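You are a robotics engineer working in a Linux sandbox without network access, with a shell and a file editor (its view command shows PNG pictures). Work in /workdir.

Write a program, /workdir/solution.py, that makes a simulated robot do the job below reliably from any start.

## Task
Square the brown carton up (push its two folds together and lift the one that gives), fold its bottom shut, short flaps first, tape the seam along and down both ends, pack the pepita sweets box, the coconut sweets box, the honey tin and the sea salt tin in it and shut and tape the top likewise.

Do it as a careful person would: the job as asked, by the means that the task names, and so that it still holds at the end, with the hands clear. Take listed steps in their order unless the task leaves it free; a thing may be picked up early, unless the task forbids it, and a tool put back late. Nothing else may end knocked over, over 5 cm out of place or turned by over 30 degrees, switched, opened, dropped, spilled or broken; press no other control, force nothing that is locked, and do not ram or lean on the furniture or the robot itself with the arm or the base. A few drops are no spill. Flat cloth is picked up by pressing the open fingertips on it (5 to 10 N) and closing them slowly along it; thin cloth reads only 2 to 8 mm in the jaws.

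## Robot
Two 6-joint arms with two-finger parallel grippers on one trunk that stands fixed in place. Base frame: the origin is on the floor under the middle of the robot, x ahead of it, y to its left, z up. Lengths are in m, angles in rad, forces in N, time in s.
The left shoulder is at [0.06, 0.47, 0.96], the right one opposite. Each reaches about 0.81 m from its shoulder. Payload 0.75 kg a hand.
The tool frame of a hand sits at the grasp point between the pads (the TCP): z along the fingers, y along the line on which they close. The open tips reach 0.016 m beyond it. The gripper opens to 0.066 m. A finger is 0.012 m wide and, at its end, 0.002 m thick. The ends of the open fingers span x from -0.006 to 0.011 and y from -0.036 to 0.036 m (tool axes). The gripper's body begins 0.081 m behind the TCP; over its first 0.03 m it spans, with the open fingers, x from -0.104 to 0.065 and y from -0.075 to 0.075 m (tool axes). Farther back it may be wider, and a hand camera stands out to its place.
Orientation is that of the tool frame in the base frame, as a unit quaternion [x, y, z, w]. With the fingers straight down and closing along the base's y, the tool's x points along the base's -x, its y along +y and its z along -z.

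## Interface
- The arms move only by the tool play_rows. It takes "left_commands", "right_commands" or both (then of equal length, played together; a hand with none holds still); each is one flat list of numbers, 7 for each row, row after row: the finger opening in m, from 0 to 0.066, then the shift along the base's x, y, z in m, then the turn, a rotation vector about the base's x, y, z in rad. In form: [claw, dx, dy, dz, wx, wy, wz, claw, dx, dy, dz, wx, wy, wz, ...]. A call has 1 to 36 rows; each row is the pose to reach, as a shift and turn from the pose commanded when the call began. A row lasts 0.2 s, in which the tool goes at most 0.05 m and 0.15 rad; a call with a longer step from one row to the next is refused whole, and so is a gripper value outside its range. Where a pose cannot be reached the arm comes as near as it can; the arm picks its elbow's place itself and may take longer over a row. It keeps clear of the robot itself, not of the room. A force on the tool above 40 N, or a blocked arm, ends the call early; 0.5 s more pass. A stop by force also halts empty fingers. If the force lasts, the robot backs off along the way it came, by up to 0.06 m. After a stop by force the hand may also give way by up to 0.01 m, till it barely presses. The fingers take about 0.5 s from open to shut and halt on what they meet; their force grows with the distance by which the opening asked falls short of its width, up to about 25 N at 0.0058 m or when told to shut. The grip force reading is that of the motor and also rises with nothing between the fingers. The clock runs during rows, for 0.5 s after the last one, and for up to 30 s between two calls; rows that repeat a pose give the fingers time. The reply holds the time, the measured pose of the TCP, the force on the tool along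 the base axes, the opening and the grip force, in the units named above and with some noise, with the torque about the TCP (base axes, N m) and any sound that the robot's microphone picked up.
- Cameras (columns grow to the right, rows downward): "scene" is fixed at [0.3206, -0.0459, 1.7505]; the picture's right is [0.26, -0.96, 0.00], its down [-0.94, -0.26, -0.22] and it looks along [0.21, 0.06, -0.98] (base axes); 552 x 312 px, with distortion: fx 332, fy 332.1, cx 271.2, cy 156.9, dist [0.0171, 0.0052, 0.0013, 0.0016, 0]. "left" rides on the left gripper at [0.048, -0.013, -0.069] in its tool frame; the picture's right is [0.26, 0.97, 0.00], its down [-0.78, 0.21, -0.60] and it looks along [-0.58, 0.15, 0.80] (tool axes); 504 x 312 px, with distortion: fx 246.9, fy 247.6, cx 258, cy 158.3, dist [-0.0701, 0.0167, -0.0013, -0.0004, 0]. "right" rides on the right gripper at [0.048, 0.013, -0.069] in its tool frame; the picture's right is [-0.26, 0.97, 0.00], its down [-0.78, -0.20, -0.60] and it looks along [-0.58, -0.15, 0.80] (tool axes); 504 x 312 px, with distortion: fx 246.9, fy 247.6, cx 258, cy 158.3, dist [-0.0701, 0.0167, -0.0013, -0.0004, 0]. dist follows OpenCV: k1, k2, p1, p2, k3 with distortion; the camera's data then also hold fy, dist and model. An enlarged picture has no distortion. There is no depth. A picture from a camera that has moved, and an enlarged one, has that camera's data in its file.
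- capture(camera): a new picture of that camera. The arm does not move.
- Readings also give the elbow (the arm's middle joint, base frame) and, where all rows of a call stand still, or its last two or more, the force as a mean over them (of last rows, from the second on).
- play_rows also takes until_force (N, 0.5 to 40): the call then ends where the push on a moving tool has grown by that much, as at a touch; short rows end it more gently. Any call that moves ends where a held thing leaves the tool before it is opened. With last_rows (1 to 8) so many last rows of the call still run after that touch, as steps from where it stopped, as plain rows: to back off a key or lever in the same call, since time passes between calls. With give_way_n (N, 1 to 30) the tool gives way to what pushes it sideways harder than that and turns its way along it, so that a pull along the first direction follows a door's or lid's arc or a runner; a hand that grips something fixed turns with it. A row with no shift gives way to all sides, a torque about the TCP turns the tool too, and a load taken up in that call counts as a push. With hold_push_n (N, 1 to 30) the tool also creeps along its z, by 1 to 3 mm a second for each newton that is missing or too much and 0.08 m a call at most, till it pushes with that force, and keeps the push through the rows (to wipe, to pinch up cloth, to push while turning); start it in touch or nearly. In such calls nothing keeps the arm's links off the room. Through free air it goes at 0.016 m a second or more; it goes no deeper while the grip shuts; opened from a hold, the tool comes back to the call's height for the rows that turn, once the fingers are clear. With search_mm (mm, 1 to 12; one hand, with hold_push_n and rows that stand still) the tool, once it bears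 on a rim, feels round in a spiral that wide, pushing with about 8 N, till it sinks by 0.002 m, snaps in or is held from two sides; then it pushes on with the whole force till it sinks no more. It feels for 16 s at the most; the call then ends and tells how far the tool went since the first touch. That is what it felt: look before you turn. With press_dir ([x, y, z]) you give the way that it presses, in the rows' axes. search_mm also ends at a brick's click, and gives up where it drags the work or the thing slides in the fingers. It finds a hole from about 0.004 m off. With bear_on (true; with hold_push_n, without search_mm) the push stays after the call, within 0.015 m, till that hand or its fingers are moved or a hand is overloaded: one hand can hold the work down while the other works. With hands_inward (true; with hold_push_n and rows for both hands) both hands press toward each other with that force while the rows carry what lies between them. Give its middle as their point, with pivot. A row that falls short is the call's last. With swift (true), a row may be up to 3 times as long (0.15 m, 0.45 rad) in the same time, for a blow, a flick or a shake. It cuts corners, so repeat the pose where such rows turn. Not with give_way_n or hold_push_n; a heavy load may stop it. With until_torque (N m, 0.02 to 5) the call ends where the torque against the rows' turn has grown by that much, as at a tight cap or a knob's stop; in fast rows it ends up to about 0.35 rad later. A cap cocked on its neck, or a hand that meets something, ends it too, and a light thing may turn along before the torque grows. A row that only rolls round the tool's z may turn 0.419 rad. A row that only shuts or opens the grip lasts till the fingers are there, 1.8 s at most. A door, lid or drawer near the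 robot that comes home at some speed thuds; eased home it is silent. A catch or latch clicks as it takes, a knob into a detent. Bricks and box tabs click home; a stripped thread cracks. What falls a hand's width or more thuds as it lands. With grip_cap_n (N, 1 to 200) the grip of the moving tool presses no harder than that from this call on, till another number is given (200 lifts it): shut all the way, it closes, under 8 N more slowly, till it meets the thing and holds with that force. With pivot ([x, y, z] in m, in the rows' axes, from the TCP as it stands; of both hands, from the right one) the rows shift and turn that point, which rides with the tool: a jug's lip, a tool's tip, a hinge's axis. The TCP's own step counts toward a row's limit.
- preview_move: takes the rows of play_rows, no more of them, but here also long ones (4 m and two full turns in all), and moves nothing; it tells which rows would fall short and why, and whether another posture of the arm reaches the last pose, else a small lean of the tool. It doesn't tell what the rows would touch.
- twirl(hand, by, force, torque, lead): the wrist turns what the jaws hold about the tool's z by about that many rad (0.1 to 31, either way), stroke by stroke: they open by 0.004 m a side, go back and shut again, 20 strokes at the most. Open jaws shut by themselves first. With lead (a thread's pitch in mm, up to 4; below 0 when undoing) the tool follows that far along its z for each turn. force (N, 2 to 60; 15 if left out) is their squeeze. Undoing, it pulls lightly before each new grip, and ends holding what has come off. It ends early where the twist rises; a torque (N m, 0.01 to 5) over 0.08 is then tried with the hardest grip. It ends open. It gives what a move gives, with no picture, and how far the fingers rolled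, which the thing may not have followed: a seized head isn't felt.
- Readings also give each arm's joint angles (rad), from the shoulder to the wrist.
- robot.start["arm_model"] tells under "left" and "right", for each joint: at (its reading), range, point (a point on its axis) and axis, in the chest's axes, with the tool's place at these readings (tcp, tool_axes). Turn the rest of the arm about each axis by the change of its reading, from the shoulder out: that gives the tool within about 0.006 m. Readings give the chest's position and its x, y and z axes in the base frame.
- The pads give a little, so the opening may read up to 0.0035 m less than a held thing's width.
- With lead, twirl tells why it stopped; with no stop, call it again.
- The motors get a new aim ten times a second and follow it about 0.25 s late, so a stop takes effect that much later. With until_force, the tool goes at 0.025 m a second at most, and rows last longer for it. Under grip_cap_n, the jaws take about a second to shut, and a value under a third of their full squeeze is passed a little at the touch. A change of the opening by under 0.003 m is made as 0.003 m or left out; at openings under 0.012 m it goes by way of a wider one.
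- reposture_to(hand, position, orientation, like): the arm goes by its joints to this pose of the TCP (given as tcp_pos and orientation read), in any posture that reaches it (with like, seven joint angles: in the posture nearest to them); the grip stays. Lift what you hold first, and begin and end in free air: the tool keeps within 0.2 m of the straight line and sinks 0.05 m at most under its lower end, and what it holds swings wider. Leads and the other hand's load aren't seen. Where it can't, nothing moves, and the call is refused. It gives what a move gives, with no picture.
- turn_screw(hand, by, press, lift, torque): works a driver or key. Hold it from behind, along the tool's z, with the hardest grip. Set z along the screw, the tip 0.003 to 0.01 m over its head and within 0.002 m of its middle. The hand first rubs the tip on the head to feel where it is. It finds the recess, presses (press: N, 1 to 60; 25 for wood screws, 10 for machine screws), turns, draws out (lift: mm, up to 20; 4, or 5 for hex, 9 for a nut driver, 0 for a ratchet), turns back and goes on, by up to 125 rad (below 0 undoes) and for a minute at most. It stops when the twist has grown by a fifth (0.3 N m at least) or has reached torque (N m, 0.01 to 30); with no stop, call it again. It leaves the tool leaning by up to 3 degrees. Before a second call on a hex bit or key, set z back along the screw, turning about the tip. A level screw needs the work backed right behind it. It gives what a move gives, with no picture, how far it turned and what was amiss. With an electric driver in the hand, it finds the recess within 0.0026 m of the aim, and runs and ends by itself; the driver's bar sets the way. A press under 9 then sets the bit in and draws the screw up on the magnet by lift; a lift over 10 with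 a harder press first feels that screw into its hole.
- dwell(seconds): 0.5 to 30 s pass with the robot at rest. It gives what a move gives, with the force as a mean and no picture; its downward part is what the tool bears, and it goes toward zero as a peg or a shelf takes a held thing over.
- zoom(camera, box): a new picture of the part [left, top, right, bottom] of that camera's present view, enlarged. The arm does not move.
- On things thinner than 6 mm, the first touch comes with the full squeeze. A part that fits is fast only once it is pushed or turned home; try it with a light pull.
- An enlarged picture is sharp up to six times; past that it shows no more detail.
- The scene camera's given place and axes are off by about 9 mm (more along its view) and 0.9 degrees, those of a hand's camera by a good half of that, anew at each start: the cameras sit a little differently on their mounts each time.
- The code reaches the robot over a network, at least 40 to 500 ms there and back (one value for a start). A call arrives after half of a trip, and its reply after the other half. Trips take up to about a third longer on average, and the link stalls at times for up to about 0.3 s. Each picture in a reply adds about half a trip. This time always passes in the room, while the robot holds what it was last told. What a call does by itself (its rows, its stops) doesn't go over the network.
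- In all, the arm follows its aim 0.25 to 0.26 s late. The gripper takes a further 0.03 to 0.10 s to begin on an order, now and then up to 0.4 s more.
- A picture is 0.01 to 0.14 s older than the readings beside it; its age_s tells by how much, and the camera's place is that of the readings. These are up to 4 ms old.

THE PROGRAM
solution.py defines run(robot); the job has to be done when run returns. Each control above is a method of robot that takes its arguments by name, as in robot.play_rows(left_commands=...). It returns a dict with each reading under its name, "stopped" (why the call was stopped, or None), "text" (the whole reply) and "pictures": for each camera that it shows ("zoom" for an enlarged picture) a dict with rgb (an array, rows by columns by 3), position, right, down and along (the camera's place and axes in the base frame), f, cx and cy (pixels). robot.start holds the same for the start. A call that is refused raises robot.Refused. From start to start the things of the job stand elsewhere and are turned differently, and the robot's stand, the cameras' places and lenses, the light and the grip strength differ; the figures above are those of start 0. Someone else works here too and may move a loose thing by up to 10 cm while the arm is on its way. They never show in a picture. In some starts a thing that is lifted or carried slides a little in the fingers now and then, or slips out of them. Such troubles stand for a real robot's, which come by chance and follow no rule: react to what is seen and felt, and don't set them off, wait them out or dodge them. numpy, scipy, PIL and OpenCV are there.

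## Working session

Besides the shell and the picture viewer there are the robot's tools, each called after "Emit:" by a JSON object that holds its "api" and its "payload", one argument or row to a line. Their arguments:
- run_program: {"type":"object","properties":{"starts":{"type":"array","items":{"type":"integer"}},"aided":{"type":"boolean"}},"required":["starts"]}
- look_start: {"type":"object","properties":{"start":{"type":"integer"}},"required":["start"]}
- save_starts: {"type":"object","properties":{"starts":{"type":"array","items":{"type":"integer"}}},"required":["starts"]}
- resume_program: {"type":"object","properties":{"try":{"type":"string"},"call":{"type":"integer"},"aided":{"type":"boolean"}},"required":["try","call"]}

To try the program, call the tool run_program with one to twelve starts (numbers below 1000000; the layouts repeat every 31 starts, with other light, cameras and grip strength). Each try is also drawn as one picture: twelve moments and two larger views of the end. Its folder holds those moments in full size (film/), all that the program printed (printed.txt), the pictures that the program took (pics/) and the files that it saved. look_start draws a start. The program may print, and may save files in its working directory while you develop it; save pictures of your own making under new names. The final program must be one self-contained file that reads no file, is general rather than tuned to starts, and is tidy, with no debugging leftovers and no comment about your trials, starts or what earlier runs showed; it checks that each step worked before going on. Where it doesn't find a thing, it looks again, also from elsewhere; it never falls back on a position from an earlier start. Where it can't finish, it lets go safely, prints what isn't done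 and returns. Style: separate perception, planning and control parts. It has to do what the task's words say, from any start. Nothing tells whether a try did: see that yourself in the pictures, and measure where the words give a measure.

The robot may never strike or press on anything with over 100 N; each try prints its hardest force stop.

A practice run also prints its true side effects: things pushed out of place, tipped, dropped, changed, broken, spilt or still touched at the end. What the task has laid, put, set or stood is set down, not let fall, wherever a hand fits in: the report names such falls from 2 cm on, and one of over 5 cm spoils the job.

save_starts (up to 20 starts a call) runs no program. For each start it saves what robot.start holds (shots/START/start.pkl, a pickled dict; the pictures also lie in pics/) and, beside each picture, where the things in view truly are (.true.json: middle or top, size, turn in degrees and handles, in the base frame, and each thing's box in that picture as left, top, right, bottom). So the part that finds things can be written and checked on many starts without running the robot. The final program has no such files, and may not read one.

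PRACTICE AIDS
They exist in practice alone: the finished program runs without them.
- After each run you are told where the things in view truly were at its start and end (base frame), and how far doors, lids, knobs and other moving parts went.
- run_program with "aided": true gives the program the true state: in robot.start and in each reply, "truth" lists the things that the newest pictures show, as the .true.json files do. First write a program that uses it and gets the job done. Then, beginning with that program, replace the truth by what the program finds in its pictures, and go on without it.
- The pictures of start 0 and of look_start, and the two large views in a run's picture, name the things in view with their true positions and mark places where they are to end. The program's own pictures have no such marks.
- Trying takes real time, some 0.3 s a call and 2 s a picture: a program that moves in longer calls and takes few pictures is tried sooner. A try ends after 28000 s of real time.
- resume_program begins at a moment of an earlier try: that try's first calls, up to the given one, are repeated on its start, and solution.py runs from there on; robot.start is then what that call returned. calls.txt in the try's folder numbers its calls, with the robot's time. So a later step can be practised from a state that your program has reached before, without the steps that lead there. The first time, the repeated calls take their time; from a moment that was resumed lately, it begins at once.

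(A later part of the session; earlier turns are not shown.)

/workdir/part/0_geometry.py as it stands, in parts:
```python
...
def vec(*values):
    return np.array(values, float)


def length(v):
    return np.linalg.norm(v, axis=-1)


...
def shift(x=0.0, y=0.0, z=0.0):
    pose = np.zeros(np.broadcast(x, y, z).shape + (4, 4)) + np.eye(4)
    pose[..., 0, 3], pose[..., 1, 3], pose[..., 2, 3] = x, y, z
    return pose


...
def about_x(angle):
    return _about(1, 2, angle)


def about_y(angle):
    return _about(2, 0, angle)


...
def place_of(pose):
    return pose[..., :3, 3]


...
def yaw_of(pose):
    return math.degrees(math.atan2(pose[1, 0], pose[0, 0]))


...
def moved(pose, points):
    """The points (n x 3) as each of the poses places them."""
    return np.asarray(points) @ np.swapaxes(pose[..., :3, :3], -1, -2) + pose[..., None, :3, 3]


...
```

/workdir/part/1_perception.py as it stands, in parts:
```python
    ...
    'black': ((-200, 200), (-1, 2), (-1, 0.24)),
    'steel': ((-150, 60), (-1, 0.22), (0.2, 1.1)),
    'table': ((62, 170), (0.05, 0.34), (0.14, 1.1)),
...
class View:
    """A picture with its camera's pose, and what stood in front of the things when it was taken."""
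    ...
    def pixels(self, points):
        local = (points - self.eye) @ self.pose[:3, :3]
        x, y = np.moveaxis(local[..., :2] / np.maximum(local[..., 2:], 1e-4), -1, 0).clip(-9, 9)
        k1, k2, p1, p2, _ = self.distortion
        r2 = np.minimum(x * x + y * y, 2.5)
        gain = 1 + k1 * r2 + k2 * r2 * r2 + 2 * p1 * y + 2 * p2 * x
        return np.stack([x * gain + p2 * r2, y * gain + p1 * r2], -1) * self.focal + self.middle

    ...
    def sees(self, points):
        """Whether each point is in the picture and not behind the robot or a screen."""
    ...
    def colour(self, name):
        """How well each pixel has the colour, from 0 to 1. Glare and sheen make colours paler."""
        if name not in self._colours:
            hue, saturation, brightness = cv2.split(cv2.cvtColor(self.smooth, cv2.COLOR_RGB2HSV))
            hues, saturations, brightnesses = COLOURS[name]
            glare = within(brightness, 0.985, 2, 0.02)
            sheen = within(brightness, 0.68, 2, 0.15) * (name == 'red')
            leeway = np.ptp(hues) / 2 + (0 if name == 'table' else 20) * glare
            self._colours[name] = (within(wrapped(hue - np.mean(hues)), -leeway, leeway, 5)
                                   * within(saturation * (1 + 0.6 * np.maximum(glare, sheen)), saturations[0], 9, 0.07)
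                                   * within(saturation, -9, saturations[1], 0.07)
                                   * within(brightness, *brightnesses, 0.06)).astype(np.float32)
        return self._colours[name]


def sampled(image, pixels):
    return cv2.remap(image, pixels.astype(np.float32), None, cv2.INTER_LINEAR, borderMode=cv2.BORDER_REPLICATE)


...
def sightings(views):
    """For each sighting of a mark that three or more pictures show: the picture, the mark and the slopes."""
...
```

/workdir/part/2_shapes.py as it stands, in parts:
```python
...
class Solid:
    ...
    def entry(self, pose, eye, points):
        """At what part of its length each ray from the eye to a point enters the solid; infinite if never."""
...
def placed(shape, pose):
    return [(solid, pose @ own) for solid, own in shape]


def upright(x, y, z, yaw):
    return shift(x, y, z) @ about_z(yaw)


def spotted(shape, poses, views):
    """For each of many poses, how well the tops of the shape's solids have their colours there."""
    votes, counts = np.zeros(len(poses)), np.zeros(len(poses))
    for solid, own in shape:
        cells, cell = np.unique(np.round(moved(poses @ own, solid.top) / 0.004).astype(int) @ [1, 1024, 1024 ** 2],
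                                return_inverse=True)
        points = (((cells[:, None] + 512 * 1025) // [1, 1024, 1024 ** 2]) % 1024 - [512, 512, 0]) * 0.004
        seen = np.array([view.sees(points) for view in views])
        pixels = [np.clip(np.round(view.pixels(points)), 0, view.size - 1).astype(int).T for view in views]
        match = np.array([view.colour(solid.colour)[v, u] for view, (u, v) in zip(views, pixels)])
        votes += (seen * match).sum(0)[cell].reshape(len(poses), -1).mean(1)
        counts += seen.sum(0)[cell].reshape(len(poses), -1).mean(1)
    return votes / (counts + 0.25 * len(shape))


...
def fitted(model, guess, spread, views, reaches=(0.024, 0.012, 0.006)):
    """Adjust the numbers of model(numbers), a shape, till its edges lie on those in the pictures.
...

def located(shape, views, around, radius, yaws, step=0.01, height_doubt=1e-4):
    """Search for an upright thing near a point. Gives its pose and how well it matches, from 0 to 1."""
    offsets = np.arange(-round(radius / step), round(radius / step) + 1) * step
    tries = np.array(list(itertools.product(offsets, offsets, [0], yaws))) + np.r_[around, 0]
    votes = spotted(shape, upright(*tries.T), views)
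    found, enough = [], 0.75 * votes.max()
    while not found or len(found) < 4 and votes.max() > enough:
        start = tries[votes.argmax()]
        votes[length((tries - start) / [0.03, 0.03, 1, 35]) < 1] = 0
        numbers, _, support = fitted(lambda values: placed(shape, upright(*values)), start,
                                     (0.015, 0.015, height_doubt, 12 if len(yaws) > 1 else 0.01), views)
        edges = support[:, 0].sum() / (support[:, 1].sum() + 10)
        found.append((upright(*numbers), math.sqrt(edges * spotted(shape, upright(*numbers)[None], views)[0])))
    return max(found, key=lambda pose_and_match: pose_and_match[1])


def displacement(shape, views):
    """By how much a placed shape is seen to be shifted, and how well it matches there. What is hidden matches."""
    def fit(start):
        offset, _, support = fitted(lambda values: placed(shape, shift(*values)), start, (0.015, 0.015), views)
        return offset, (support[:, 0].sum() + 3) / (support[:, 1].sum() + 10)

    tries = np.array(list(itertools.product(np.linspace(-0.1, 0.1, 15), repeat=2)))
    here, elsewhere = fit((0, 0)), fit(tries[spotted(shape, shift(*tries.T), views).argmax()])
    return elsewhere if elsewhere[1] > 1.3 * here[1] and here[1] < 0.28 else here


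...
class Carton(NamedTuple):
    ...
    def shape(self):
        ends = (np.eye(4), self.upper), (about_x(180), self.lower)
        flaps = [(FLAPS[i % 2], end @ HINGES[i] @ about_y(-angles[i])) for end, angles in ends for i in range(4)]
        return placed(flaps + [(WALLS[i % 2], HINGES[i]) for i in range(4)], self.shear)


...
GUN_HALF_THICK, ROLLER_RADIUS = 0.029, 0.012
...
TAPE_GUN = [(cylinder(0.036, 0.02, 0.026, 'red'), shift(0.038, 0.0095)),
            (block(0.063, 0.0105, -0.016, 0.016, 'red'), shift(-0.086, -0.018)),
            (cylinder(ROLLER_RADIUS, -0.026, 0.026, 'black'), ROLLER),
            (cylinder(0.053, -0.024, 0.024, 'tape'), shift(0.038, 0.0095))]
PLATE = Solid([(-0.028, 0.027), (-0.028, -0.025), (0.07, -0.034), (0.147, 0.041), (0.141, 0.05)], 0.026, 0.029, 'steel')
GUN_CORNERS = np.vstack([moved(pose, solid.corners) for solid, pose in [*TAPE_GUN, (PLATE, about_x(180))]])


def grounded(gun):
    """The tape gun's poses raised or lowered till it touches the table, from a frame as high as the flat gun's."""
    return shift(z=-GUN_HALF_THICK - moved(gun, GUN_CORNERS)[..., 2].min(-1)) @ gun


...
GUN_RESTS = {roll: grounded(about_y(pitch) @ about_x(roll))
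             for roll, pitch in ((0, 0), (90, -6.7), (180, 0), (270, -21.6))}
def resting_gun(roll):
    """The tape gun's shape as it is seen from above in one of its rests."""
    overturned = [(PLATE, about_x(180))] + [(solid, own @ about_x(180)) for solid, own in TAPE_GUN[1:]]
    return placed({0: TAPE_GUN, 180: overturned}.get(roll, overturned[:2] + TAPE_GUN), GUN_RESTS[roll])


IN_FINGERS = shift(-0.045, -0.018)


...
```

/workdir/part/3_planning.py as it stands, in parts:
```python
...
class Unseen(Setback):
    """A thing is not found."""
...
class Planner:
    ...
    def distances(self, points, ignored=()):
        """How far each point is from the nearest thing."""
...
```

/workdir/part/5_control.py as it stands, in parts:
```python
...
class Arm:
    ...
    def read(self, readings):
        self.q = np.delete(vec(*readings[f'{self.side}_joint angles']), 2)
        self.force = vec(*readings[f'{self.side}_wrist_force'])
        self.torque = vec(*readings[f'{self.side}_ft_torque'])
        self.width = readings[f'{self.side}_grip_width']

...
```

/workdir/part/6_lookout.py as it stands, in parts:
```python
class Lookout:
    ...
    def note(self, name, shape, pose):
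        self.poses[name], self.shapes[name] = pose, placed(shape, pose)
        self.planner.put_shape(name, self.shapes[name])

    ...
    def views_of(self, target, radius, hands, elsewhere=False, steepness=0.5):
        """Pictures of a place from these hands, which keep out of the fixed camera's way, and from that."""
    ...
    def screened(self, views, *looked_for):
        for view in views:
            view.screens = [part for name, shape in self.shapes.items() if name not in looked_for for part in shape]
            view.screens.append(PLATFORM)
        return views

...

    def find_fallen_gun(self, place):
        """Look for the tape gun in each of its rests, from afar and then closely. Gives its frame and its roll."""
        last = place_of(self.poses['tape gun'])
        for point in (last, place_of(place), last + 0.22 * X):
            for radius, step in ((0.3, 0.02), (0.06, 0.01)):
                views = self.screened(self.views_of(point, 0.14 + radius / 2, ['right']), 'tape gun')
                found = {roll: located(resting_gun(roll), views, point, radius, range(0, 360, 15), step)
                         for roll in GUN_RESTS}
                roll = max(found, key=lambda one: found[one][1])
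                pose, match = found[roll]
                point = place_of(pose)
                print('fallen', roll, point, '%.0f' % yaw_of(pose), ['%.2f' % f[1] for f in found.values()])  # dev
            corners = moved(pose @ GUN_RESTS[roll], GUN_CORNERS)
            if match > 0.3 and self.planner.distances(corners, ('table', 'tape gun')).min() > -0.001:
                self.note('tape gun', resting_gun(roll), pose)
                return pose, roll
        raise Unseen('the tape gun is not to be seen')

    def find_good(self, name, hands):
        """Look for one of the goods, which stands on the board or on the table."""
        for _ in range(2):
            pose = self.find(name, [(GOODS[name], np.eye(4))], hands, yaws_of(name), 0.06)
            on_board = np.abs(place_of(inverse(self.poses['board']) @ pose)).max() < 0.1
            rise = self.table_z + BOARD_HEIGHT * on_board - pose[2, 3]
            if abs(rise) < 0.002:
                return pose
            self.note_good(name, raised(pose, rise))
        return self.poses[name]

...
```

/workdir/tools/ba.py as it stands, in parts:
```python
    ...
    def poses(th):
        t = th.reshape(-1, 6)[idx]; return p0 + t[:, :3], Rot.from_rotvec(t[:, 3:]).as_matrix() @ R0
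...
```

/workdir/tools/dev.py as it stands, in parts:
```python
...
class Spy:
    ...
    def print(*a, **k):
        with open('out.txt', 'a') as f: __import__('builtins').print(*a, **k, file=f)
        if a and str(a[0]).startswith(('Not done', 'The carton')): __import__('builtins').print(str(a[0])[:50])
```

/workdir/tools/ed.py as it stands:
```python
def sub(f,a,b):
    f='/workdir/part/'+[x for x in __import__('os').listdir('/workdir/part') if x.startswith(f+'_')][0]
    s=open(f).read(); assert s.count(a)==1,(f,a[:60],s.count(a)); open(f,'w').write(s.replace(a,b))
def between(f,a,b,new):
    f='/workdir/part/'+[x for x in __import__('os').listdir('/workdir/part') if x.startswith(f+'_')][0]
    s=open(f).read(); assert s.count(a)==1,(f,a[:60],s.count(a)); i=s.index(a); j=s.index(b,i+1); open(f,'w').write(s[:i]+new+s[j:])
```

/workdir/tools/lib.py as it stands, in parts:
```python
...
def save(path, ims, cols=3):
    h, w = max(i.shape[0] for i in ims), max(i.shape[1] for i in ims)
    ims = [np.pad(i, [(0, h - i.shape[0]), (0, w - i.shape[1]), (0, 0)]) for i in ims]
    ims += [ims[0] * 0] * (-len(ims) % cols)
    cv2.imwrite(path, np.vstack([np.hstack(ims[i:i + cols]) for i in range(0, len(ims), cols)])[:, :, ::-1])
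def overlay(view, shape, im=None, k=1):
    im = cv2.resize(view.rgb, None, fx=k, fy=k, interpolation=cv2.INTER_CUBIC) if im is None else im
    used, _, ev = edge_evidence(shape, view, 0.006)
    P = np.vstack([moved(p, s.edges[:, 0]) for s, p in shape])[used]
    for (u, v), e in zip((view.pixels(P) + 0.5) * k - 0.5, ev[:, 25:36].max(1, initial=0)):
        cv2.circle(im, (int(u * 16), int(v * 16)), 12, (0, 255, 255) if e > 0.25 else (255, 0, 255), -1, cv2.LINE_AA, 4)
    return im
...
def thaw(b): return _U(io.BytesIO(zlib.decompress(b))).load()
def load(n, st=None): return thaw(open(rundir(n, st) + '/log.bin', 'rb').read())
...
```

```bash
cd /workdir; cp -r part backup/part_092a; cat > /tmp/e.py <<'E'
exec(open('/workdir/tools/ed.py').read())
sub('1',"'steel': ((-150, 60), (-1, 0.22), (0.2, 1.1))","'steel': ((-150, 60), (-1, 0.34), (0.15, 1.1))")
between('2','def located(','def displacement(','''def likely_spots(shape, views, around, radius, yaws, step):
    """A few distinct places near a point, as numbers for upright, where the shape's colours are best seen."""
    offsets = np.arange(-round(radius / step), round(radius / step) + 1) * step
    tries = np.array(list(itertools.product(offsets, offsets, [0], yaws))) + np.r_[around, 0]
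    votes = spotted(shape, upright(*tries.T), views)
    spots, enough = [], 0.75 * votes.max()
    while not spots or len(spots) < 4 and votes.max() > enough:
        spots.append(tries[votes.argmax()])
        votes[length((tries - spots[-1]) / [0.03, 0.03, 1, 35]) < 1] = 0
    return spots


def located(shape, views, around, radius, yaws, step=0.01, height_doubt=1e-4):
    """Search for an upright thing near a point. Gives its pose and how well it matches, from 0 to 1."""
    found = []
    for start in likely_spots(shape, views, around, radius, yaws, step):
        numbers, _, support = fitted(lambda values: placed(shape, upright(*values)), start,
                                     (0.015, 0.015, height_doubt, 12 if len(yaws) > 1 else 0.01), views)
        edges = support[:, 0].sum() / (support[:, 1].sum() + 10)
        found.append((upright(*numbers), math.sqrt(edges * spotted(shape, upright(*numbers)[None], views)[0])))
    return max(found, key=lambda pose_and_match: pose_and_match[1])


''')
sub('2','''GUN_CORNERS = np.vstack([moved(pose, solid.corners) for solid, pose in [*TAPE_GUN, (PLATE, about_x(180))]])
''','''WHOLE_GUN = [*TAPE_GUN, (PLATE, about_x(180)), (TAPE_GUN[0][0], TAPE_GUN[0][1] @ about_x(180))]
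GUN_CORNERS = np.vstack([moved(pose, solid.corners) for solid, pose in WHOLE_GUN])
''')
sub('2','''IN_FINGERS = shift(-0.045, -0.018)
''','''def likeness(shape, views, points):
    """How far the tape gun's red and tape-coloured parts cover their colours in the pictures, toward these points."""
    colours, shared, either = np.array([solid.colour for solid, _ in shape]), np.zeros(2), np.full(2, 30.0)
    for view in views:
        seen = points[view.sees(points)]
        if len(seen):
            entries = np.array([solid.entry(pose, view.eye, seen) for solid, pose in shape])
            for i, colour in enumerate(('red', 'tape')):
                drawn = np.isfinite(entries.min(0)) & (colours[entries.argmin(0)] == colour)
                shown = sampled(view.colour(colour), view.pixels(seen)[None])[0]
                shared[i] += shown[drawn].sum()
                either[i] += np.maximum(drawn, shown).sum()
    return math.sqrt((shared / either).prod())


def fallen_gun(views, around, radius, step, table):
    """Search for the tape gun in all its rests, in which it may also lean a little, over these points of the table.

    Gives how well it matches, from 0 to 1, its frame, its roll and its shape.
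    """
    found = []
    for roll, rest in GUN_RESTS.items():
        def model(values):
            return placed(WHOLE_GUN, upright(*values[:4]) @ grounded(about_y(values[4]) @ about_x(values[5]) @ rest))

        for start in likely_spots(resting_gun(roll), views, around, radius, range(0, 360, 15), step):
            numbers = np.r_[start, 0, 0]
            for reaches in ((0.03, 0.018), (0.012, 0.006)):
                numbers, _, support = fitted(model, np.r_[numbers[:4], 0, 0], (0.015, 0.015, 1e-4, 12, 2, 5), views, reaches)
            near = table[length(table - numbers[:3]) < 0.2]
            print(roll, numbers[[0, 1, 3, 4, 5]].round(3), '%.2f %.2f' % (support[:, 0].sum() / (support[:, 1].sum() + 10), likeness(model(numbers), views, near)))  # dev
            found.append((likeness(model(numbers), views, near), upright(*numbers[:4]), roll, model(numbers)))
    return max(found, key=lambda one: one[0])


IN_FINGERS = shift(-0.045, -0.018)
''')
E
python3 /tmp/e.py; cat > /tmp/g.py <<'E'
exec(open('/workdir/tools/lib.py').read())
def V(n,run='091_start22'):
    p=json.load(open(f'/workdir/runs/{run}/pics/{n}.json')); p['rgb']=cv2.imread(f'/workdir/runs/{run}/pics/{n}.png')[:,:,::-1].copy()
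    return View(p,'scene')
ims=[]
table=np.array(list(itertools.product(np.arange(0.28,0.85,0.005),np.arange(-0.78,0.1,0.005),[0.73])))
table=table[(table[:,0]<0.71)|(table[:,1]<-0.31)]
for n,pt,rad,step in (('385_zoom',(0.5,-0.3),0.3,0.02),('403_zoom',(0.6,-0.45),0.3,0.02),('408_zoom',(0.57,-0.35),0.06,0.01),('524_zoom',(0.58,-0.5),0.06,0.01)):
    v=V(n); t=time.time(); print(n)
    m,p,r,s=fallen_gun([v],vec(*pt,0.759),rad,step,table); print('->',m,r,time.time()-t)
    ims.append(overlay(v,s,k=2))
save('/tmp/v.png',ims,2)
E
python3 /tmp/g.py
```

```text
385_zoom
0 [  0.258  -0.424 205.146  -0.018  -0.398] 0.06 0.00
0 [  0.233  -0.376 249.78   -0.043   0.491] 0.07 0.00
0 [ 0.723 -0.288 10.058 -0.022 -0.558] 0.22 0.00
0 [  0.246  -0.353 226.729  -0.153  -0.745] 0.06 0.00
90 [  0.201  -0.525 116.155  -0.037  -0.198] 0.05 0.00
90 [  0.225  -0.551 116.927  -0.055  -0.301] 0.07 0.00
90 [  0.565  -0.325 181.525  -0.086   1.874] 0.14 0.17
90 [  0.196  -0.593 108.364   0.072  -0.184] 0.09 0.00
180 [ 0.217 -0.606 88.803 -0.107  1.776] 0.10 0.00
180 [ 0.216 -0.566 88.839 -0.019  0.747] 0.10 0.00
180 [  0.197  -0.57  128.754  -0.049  -0.165] 0.05 0.00
180 [ 0.215 -0.523 86.922 -0.015 -0.343] 0.09 0.00
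270 [  0.212  -0.281 244.321   0.014  -0.718] 0.08 0.00
270 [  0.205  -0.242 250.963  -0.051  -0.034] 0.05 0.00
270 [  0.212  -0.278 221.979   0.002   0.278] 0.07 0.00
270 [ 0.477 -0.336 31.334  0.225  0.265] 0.10 0.10
-> 0.17184133573358154 90 1.5196006298065186
403_zoom
0 [ 0.289 -0.176 43.149  0.007  1.433] 0.13 0.00
0 [  0.294  -0.469 164.608   0.147  -0.444] 0.05 0.00
90 [  0.579  -0.348 176.617  -0.201   0.991] 0.13 0.18
90 [  0.601  -0.346 175.88   -0.053   0.303] 0.09 0.09
90 [  0.573  -0.319 213.024   0.187   1.043] 0.08 0.09
90 [  0.553  -0.341 172.169  -0.042   1.11 ] 0.12 0.26
180 [  0.573  -0.345 187.847  -0.779  -2.086] 0.29 0.58
180 [  0.581  -0.323 176.565  -0.17    1.35 ] 0.09 0.22
180 [  0.459  -0.353 350.446   0.256  -0.277] 0.10 0.00
180 [ 0.77  -0.325 22.496  0.09   0.125] 0.12 0.11
270 [ 0.485 -0.339 19.695 -0.159  0.757] 0.10 0.08
270 [ 0.296 -0.147  8.889  0.02  -0.268] 0.07 0.00
270 [ 0.494 -0.353 27.507  0.461 -0.269] 0.12 0.10
270 [ 0.481 -0.357 30.72  -0.029 -0.554] 0.11 0.08
-> 0.5806316349009806 180 1.4903924465179443
408_zoom
0 [  0.527  -0.336 162.876   0.049  -0.08 ] 0.04 0.14
0 [  0.56   -0.331 159.668  -0.037  -0.108] 0.06 0.25
0 [  0.603  -0.387 191.137   0.144  -0.811] 0.10 0.00
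0 [  0.535  -0.305 257.646   0.172  -1.677] 0.13 0.21
90 [  0.582  -0.355 174.831   0.206   0.694] 0.10 0.17
90 [  0.556  -0.346 168.078  -0.257   0.545] 0.10 0.27
90 [  0.585  -0.307 221.083   0.082   0.011] 0.08 0.06
180 [  0.577  -0.352 187.293  -0.541   1.481] 0.24 0.57
180 [  0.577  -0.352 187.267  -0.588   1.455] 0.24 0.56
270 [  0.593  -0.31  154.272   0.035   0.458] 0.07 0.20
270 [  0.512  -0.41  122.669  -0.046  -0.783] 0.04 0.00
270 [  0.579  -0.37  186.538   0.329  -1.459] 0.10 0.10
270 [ 0.513 -0.357 28.757  0.253 -0.529] 0.08 0.09
-> 0.5659419795773595 180 0.7371151447296143
524_zoom
0 [  0.539  -0.454 141.917  -0.025   0.487] 0.07 0.15
0 [  0.613  -0.49  146.191  -0.554  -1.521] 0.14 0.39
0 [  0.589  -0.469 139.832  -0.317   0.82 ] 0.05 0.22
0 [  0.629  -0.545 176.381   0.344   1.108] 0.09 0.00
90 [  0.579  -0.482 153.955   0.062   2.063] 0.08 0.23
90 [  0.616  -0.505 157.459  -0.1     1.449] 0.10 0.16
90 [  0.617  -0.505 156.686  -0.206   1.128] 0.10 0.16
90 [  0.636  -0.466 196.004  -0.172   2.637] 0.07 0.06
180 [  0.613  -0.498 167.628  -0.256  -0.305] 0.23 0.55
270 [ 0.525 -0.465  0.759  0.158  0.094] 0.09 0.11
270 [  0.639  -0.469 137.412  -0.43    0.137] 0.07 0.24
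270 [  0.533  -0.445 349.311   0.074  -0.124] 0.07 0.04
270 [ 0.531 -0.475  3.536  0.127 -1.99 ] 0.08 0.12
-> 0.5464317329858519 180 0.7452073097229004
```

View /tmp/v.png

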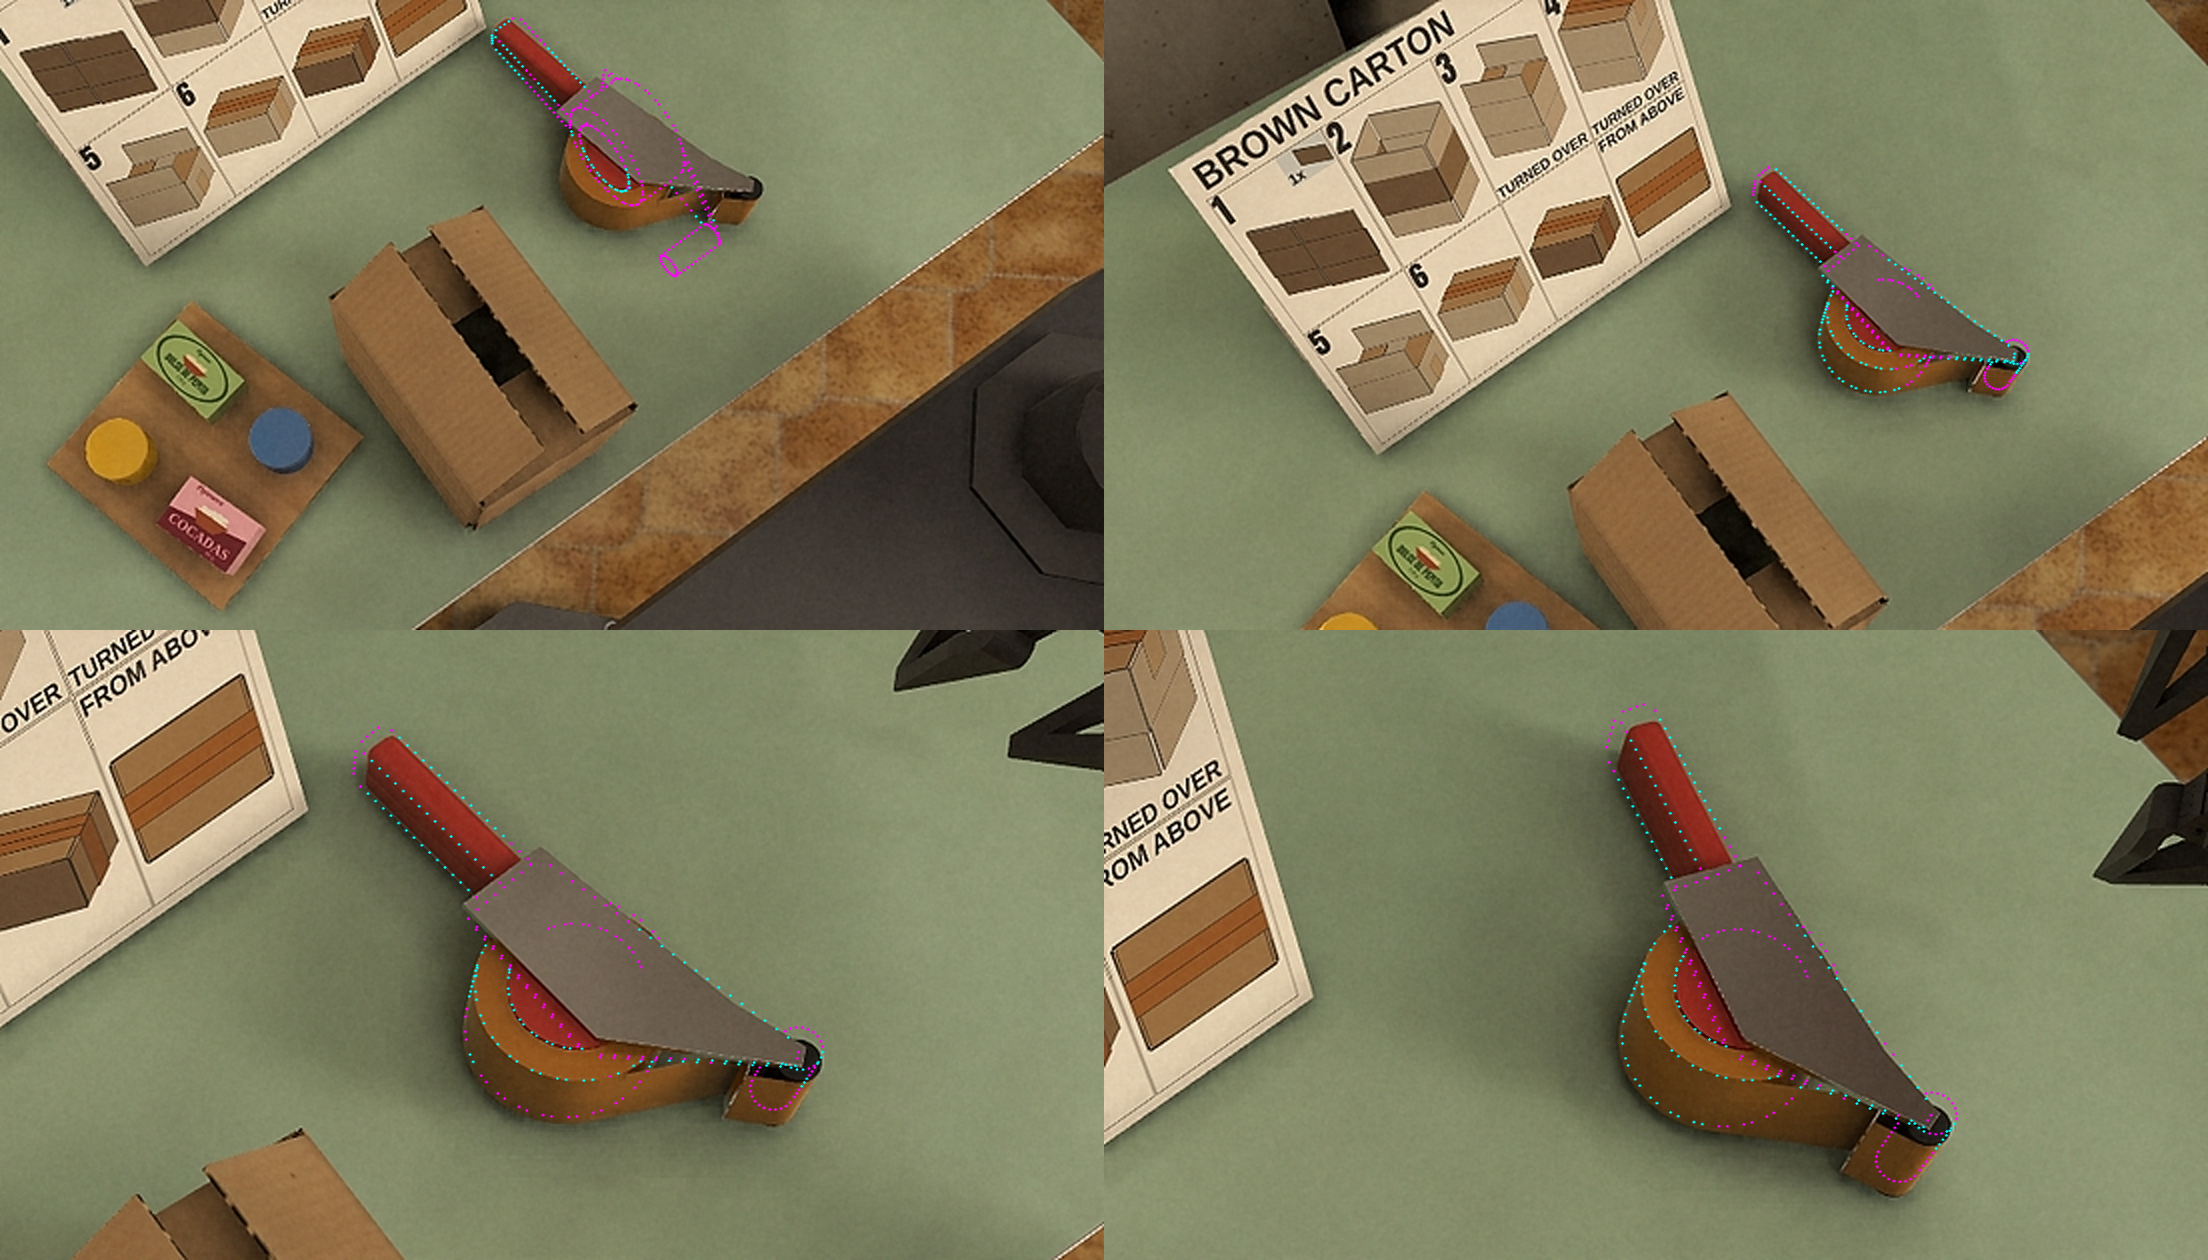

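```bash
cd /workdir; cp backup/part_092a/2_shapes.py part/2_shapes.py; cat > /tmp/e.py <<'E'
exec(open('/workdir/tools/ed.py').read())
between('2','def located(','def displacement(','''def sightings(shape, views, around, radius, yaws, step, height_doubt=1e-4):
    """A few poses near a point in which an upright thing may be, each with the share of its edges that are seen."""
    offsets = np.arange(-round(radius / step), round(radius / step) + 1) * step
    tries = np.array(list(itertools.product(offsets, offsets, [0], yaws))) + np.r_[around, 0]
    votes = spotted(shape, upright(*tries.T), views)
    found, enough = [], 0.75 * votes.max()
    while not found or len(found) < 4 and votes.max() > enough:
        start = tries[votes.argmax()]
        votes[length((tries - start) / [0.03, 0.03, 1, 35]) < 1] = 0
        numbers, _, support = fitted(lambda values: placed(shape, upright(*values)), start,
                                     (0.015, 0.015, height_doubt, 12 if len(yaws) > 1 else 0.01), views)
        found.append((upright(*numbers), support[:, 0].sum() / (support[:, 1].sum() + 10)))
    return found


def located(shape, views, around, radius, yaws, step=0.01, height_doubt=1e-4):
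    """Search for an upright thing near a point. Gives its pose and how well it matches, from 0 to 1."""
    return max(((pose, math.sqrt(edges * spotted(shape, pose[None], views)[0]))
                for pose, edges in sightings(shape, views, around, radius, yaws, step, height_doubt)),
               key=lambda pose_and_match: pose_and_match[1])


''')
sub('2','''GUN_CORNERS = np.vstack([moved(pose, solid.corners) for solid, pose in [*TAPE_GUN, (PLATE, about_x(180))]])
''','''WHOLE_GUN = [*TAPE_GUN, (PLATE, about_x(180)), (TAPE_GUN[0][0], TAPE_GUN[0][1] @ about_x(180))]
GUN_CORNERS = np.vstack([moved(pose, solid.corners) for solid, pose in WHOLE_GUN])
''')
sub('2','''IN_FINGERS = shift(-0.045, -0.018)
''','''def likeness(shape, views, points):
    """How well the shape's red and tape-coloured parts cover those colours in the pictures, seen toward these points."""
    colours, shared, either = np.array([solid.colour for solid, _ in shape]), np.zeros(2), np.full(2, 30.0)
    for view in views:
        seen = points[view.sees(points)]
        entries = np.array([solid.entry(pose, view.eye, seen) for solid, pose in shape])
        for i, colour in enumerate(('red', 'tape')):
            drawn = np.isfinite(entries.min(0)) & (colours[entries.argmin(0)] == colour)
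            shown = view.colour_at(colour, seen)
            shared[i] += shown[drawn].sum()
            either[i] += np.maximum(drawn, shown).sum()
    return math.sqrt((shared / either).prod())


def reddest(views, points):
    """The point among these around which the most red is seen."""
    red = sum(view.sees(points) * view.colour_at('red', points) for view in views) / len(views)
    middles = points[np.argsort(red)[-400:]]
    return middles[((length(middles[:, None] - points[red > 0.2]) < 0.06) @ red[red > 0.2]).argmax()]


def fallen_gun(views, around, radius, step, table):
    """Search for the tape gun in all its rests over these points of the table. Gives its match, frame and roll."""
    return max(((likeness(placed(WHOLE_GUN, pose @ rest), views, table[length(table - place_of(pose)) < 0.2]), pose, roll)
                for roll, rest in GUN_RESTS.items()
                for pose, _ in sightings(resting_gun(roll), views, around, radius, range(0, 360, 15), step)),
               key=lambda one: one[0])


IN_FINGERS = shift(-0.045, -0.018)
''')
sub('1','''        return self._colours[name]
''','''        return self._colours[name]

    def colour_at(self, name, points):
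        u, v = np.clip(np.round(self.pixels(points)), 0, self.size - 1).astype(int).T
        return self.colour(name)[v, u]
''')
sub('2','''        pixels = [np.clip(np.round(view.pixels(points)), 0, view.size - 1).astype(int).T for view in views]
        match = np.array([view.colour(solid.colour)[v, u] for view, (u, v) in zip(views, pixels)])
''','''        match = np.array([view.colour_at(solid.colour, points) for view in views])
''')
between('6','    def find_fallen_gun(','    def find_good(','''    def bare_table(self):
        """Points all over the table's top, but for where something other than the tape gun is known to stand."""
        points = np.array(list(itertools.product(np.arange(0.15, 0.85, 0.005), np.arange(-1, 0.4, 0.005), [self.table_z])))
        return points[(self.planner.distances(points - 0.02 * Z) < -0.01)
                      & (self.planner.distances(points + 0.01 * Z, ['tape gun', 'table']) > 0)]

    def find_fallen_gun(self, place):
        """Look for the tape gun in each of its rests, from afar and then closely. Gives its frame and its roll."""
        last, table = place_of(self.poses['tape gun']), self.bare_table()
        for look, point in enumerate((last, place_of(place), last + 0.22 * X)):
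            views = self.screened(self.views_of(point, 0.29, ['right'], look > 0), 'tape gun')
            match, pose, roll = fallen_gun(views, reddest(views, table) + GUN_HALF_THICK * Z, 0.14, 0.02, table)
            print('fallen', roll, place_of(pose), '%.0f %.2f' % (yaw_of(pose), match))  # dev
            self.note('tape gun', resting_gun(roll), pose)
            views = self.screened(self.views_of(place_of(pose), 0.17, ['right'], look > 0), 'tape gun')
            match, pose, roll = fallen_gun(views, place_of(pose), 0.06, 0.01, table)
            print('fallen', roll, place_of(pose), '%.0f %.2f' % (yaw_of(pose), match), DEV['truth'].get('red tape gun'))  # dev
            if match > 0.35 - 0.05 * look:
                self.note('tape gun', resting_gun(roll), pose)
                return pose, roll
        raise Unseen('the tape gun is not to be seen')

''')
E
python3 /tmp/e.py; cat > /tmp/g.py <<'E'
exec(open('/workdir/tools/lib.py').read())
def V(n,run='091_start22'):
    p=json.load(open(f'/workdir/runs/{run}/pics/{n}.json')); p['rgb']=cv2.imread(f'/workdir/runs/{run}/pics/{n}.png')[:,:,::-1].copy()
    return View(p,'scene')
table=np.array(list(itertools.product(np.arange(0.28,0.85,0.005),np.arange(-0.78,0.0,0.005),[0.73])))
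table=table[(table[:,0]<0.71)|(table[:,1]<-0.31)]
for n in '385 394 403 408 420 429 438 451 460 468 490 494 498 503 519 524 528'.split():
    v=V(n+'_zoom'); t=time.time(); pt=reddest([v],table)
    m,p,r=fallen_gun([v],pt+0.029*Z,0.14,0.02,table); m2,p2,r2=fallen_gun([v],place_of(p),0.06,0.01,table)
    print(n,pt,'->',r,place_of(p),'%.0f %.2f'%(yaw_of(p),m),'|',r2,place_of(p2),'%.0f %.2f %.1fs'%(yaw_of(p2),m2,time.time()-t))
for run in (87,88):
    log,marks=load(run,9); job=thaw(marks[max(marks)])[0]; L=job.lookout; table=L.bare_table()
    vs=views(run,9); ks=[k for k in sorted(vs) if 'find_fallen_gun' in vs[k].entry['where']]
    for a,b in list(zip(ks[::2],ks[1::2]))[:16]:
        w=[vs[a],vs[b]]; t=time.time(); pt=reddest(w,table)
        m,p,r=fallen_gun(w,pt+0.029*Z,0.14,0.02,table); m2,p2,r2=fallen_gun(w,place_of(p),0.06,0.01,table)
        others={q:round(max(likeness(placed(WHOLE_GUN,pp@GUN_RESTS[q]),w,table[length(table-place_of(pp))<0.2]) for pp,_ in sightings(resting_gun(q),w,place_of(p),0.06,range(0,360,15),0.01)),2) for q in GUN_RESTS}
        print(run,a,pt,'->',r,place_of(p),'%.0f %.2f'%(yaw_of(p),m),'|',r2,place_of(p2),'%.0f %.2f %.1fs'%(yaw_of(p2),m2,time.time()-t),others)
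E
python3 /tmp/g.py
```

```text
385 [ 0.67  -0.325  0.73 ] -> 180 [ 0.5607 -0.3224  0.759 ] -168 0.56 | 180 [ 0.5609 -0.3221  0.759 ] -168 0.56 1.1s
394 [ 0.68 -0.36  0.73] -> 180 [ 0.5667 -0.3345  0.759 ] -170 0.55 | 180 [ 0.5667 -0.3343  0.759 ] -170 0.56 1.2s
403 [ 0.685 -0.37   0.73 ] -> 180 [ 0.5736 -0.3448  0.759 ] -172 0.56 | 180 [ 0.5735 -0.3449  0.759 ] -172 0.57 1.2s
408 [ 0.685 -0.375  0.73 ] -> 180 [ 0.5769 -0.3522  0.759 ] -172 0.56 | 180 [ 0.5766 -0.352   0.759 ] -172 0.56 1.2s
420 [ 0.67  -0.365  0.73 ] -> 180 [ 0.5819 -0.3593  0.759 ] -174 0.58 | 180 [ 0.5825 -0.3592  0.759 ] -174 0.57 1.0s
429 [ 0.695 -0.385  0.73 ] -> 180 [ 0.5853 -0.3713  0.759 ] -175 0.54 | 180 [ 0.5854 -0.3712  0.759 ] -175 0.55 1.1s
438 [ 0.7   -0.405  0.73 ] -> 180 [ 0.5899 -0.3835  0.759 ] -177 0.55 | 180 [ 0.5888 -0.3837  0.759 ] -177 0.55 1.1s
451 [ 0.605 -0.4    0.73 ] -> 180 [ 0.5951 -0.3984  0.759 ] -179 0.50 | 180 [ 0.5953 -0.3988  0.759 ] -179 0.51 1.1s
460 [ 0.705 -0.43   0.73 ] -> 180 [ 0.5982 -0.4088  0.759 ] 180 0.55 | 180 [ 0.5984 -0.4086  0.759 ] 180 0.55 1.2s
468 [ 0.71  -0.455  0.73 ] -> 180 [ 0.5997 -0.4229  0.759 ] 178 0.53 | 180 [ 0.5997 -0.4229  0.759 ] 178 0.53 1.2s
490 [ 0.71 -0.48  0.73] -> 180 [ 0.6077 -0.4481  0.759 ] 175 0.54 | 180 [ 0.608  -0.4479  0.759 ] 175 0.54 1.2s
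494 [ 0.71 -0.52  0.73] -> 180 [ 0.6086 -0.4569  0.759 ] 174 0.55 | 180 [ 0.6089 -0.4569  0.759 ] 174 0.55 1.2s
498 [ 0.715 -0.525  0.73 ] -> 180 [ 0.6091 -0.4604  0.759 ] 173 0.55 | 180 [ 0.6101 -0.4606  0.759 ] 173 0.54 1.3s
503 [ 0.72  -0.505  0.73 ] -> 180 [ 0.6108 -0.4695  0.759 ] 172 0.57 | 180 [ 0.6108 -0.4696  0.759 ] 172 0.56 1.3s
519 [ 0.72 -0.55  0.73] -> 180 [ 0.6145 -0.4878  0.759 ] 169 0.54 | 180 [ 0.6148 -0.488   0.759 ] 169 0.54 1.2s
524 [ 0.72 -0.54  0.73] -> 180 [ 0.6133 -0.4982  0.759 ] 168 0.54 | 180 [ 0.6135 -0.4981  0.759 ] 168 0.54 1.1s
528 [ 0.72 -0.55  0.73] -> 180 [ 0.6152 -0.5001  0.759 ] 167 0.53 | 180 [ 0.6154 -0.5001  0.759 ] 167 0.53 1.2s
87 461 [ 0.56   -0.61    0.7304] -> 180 [ 0.5916 -0.5226  0.7594] 69 0.55 | 180 [ 0.5922 -0.521   0.7594] 69 0.56 14.0s {0: 0.31, 90: 0.24, 180: 0.56, 270: 0.17}
87 465 [ 0.56   -0.61    0.7304] -> 180 [ 0.5911 -0.5236  0.7594] 69 0.57 | 180 [ 0.591  -0.5237  0.7594] 69 0.57 12.9s {0: 0.32, 90: 0.25, 180: 0.57, 270: 0.19}
87 484 [ 0.505  -0.685   0.7304] -> 270 [ 0.4871 -0.6556  0.7594] -10 0.61 | 270 [ 0.4862 -0.6607  0.7594] -0 0.64 13.0s {0: 0.29, 90: 0.41, 180: 0.1, 270: 0.64}
87 488 [ 0.505  -0.685   0.7304] -> 270 [ 0.4861 -0.6613  0.7594] -1 0.68 | 270 [ 0.4861 -0.6613  0.7594] -1 0.68 13.1s {0: 0.29, 90: 0.4, 180: 0.16, 270: 0.68}
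87 505 [ 0.505  -0.68    0.7304] -> 270 [ 0.4869 -0.661   0.7594] -0 0.66 | 270 [ 0.4869 -0.661   0.7594] -0 0.66 12.8s {0: 0.3, 90: 0.42, 180: 0.16, 270: 0.66}
87 509 [ 0.505  -0.685   0.7304] -> 270 [ 0.4866 -0.6626  0.7594] 2 0.66 | 270 [ 0.4866 -0.6626  0.7594] 2 0.66 13.2s {0: 0.3, 90: 0.39, 180: 0.13, 270: 0.66}
87 527 [ 0.505  -0.68    0.7304] -> 270 [ 0.4867 -0.6612  0.7594] -4 0.64 | 270 [ 0.4868 -0.6614  0.7594] -4 0.64 13.2s {0: 0.31, 90: 0.41, 180: 0.15, 270: 0.64}
87 531 [ 0.5    -0.675   0.7304] -> 270 [ 0.4863 -0.6613  0.7594] -4 0.66 | 270 [ 0.4863 -0.6613  0.7594] -4 0.66 13.9s {0: 0.3, 90: 0.4, 180: 0.15, 270: 0.66}
87 535 [ 0.505  -0.685   0.7304] -> 270 [ 0.4871 -0.6621  0.7594] -1 0.66 | 270 [ 0.4871 -0.6621  0.7594] -1 0.67 13.3s {0: 0.31, 90: 0.39, 180: 0.15, 270: 0.67}
87 539 [ 0.505  -0.685   0.7304] -> 270 [ 0.4869 -0.6622  0.7594] 1 0.68 | 270 [ 0.4869 -0.6622  0.7594] 1 0.68 12.4s {0: 0.35, 90: 0.41, 180: 0.14, 270: 0.68}
87 543 [ 0.5    -0.675   0.7304] -> 270 [ 0.4871 -0.6619  0.7594] -0 0.67 | 270 [ 0.4872 -0.6619  0.7594] -0 0.67 13.3s {0: 0.31, 90: 0.39, 180: 0.14, 270: 0.67}
87 547 [ 0.505  -0.685   0.7304] -> 270 [ 0.4862 -0.6615  0.7594] -3 0.70 | 270 [ 0.4862 -0.6614  0.7594] -3 0.70 13.8s {0: 0.31, 90: 0.41, 180: 0.15, 270: 0.7}
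87 561 [ 0.505  -0.685   0.7304] -> 270 [ 0.4862 -0.6612  0.7594] -4 0.64 | 270 [ 0.4867 -0.6614  0.7594] -4 0.64 14.5s {0: 0.3, 90: 0.41, 180: 0.15, 270: 0.64}
87 565 [ 0.505  -0.685   0.7304] -> 270 [ 0.4863 -0.6614  0.7594] -2 0.65 | 270 [ 0.4863 -0.6615  0.7594] -2 0.65 14.2s {0: 0.3, 90: 0.39, 180: 0.15, 270: 0.65}
87 569 [ 0.505  -0.685   0.7304] -> 270 [ 0.4866 -0.6618  0.7594] -1 0.68 | 270 [ 0.4866 -0.6618  0.7594] -1 0.67 14.3s {0: 0.3, 90: 0.4, 180: 0.16, 270: 0.67}
87 573 [ 0.505  -0.685   0.7304] -> 270 [ 0.4865 -0.6615  0.7594] -2 0.66 | 270 [ 0.4865 -0.6616  0.7594] -2 0.66 13.5s {0: 0.31, 90: 0.39, 180: 0.15, 270: 0.66}
88 461 [ 0.56   -0.61    0.7304] -> 180 [ 0.5915 -0.5229  0.7594] 69 0.56 | 180 [ 0.592  -0.5214  0.7594] 69 0.56 13.7s {0: 0.31, 90: 0.24, 180: 0.56, 270: 0.17}
88 465 [ 0.56   -0.61    0.7304] -> 180 [ 0.591  -0.5238  0.7594] 69 0.56 | 180 [ 0.5912 -0.5237  0.7594] 69 0.56 13.0s {0: 0.31, 90: 0.25, 180: 0.56, 270: 0.18}
88 481 [ 0.565  -0.585   0.7304] -> 270 [ 0.646  -0.6003  0.7594] -15 0.72 | 270 [ 0.646  -0.6003  0.7594] -15 0.72 12.3s {0: 0.32, 90: 0.4, 180: 0.18, 270: 0.72}
88 485 [ 0.565  -0.58    0.7304] -> 270 [ 0.6454 -0.6003  0.7594] -15 0.74 | 270 [ 0.6454 -0.6003  0.7594] -15 0.74 12.2s {0: 0.31, 90: 0.44, 180: 0.17, 270: 0.74}
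88 502 [ 0.735  -0.75    0.7304] -> 0 [ 0.6662 -0.702   0.7594] -47 0.74 | 0 [ 0.6663 -0.7021  0.7594] -47 0.74 13.5s {0: 0.74, 90: 0.28, 180: 0.14, 270: 0.29}
88 506 [ 0.73   -0.74    0.7304] -> 0 [ 0.6659 -0.7016  0.7594] -47 0.81 | 0 [ 0.6659 -0.7016  0.7594] -47 0.81 14.3s {0: 0.81, 90: 0.32, 180: 0.11, 270: 0.29}
88 523 [ 0.635  -0.68    0.7304] -> 0 [ 0.5681 -0.665   0.7594] -0 0.80 | 0 [ 0.568  -0.665   0.7594] -0 0.79 13.9s {0: 0.79, 90: 0.26, 180: 0.14, 270: 0.4}
88 527 [ 0.635  -0.68    0.7304] -> 0 [ 0.5679 -0.665   0.7594] -0 0.79 | 0 [ 0.5679 -0.6651  0.7594] -0 0.79 14.2s {0: 0.79, 90: 0.28, 180: 0.13, 270: 0.39}
```

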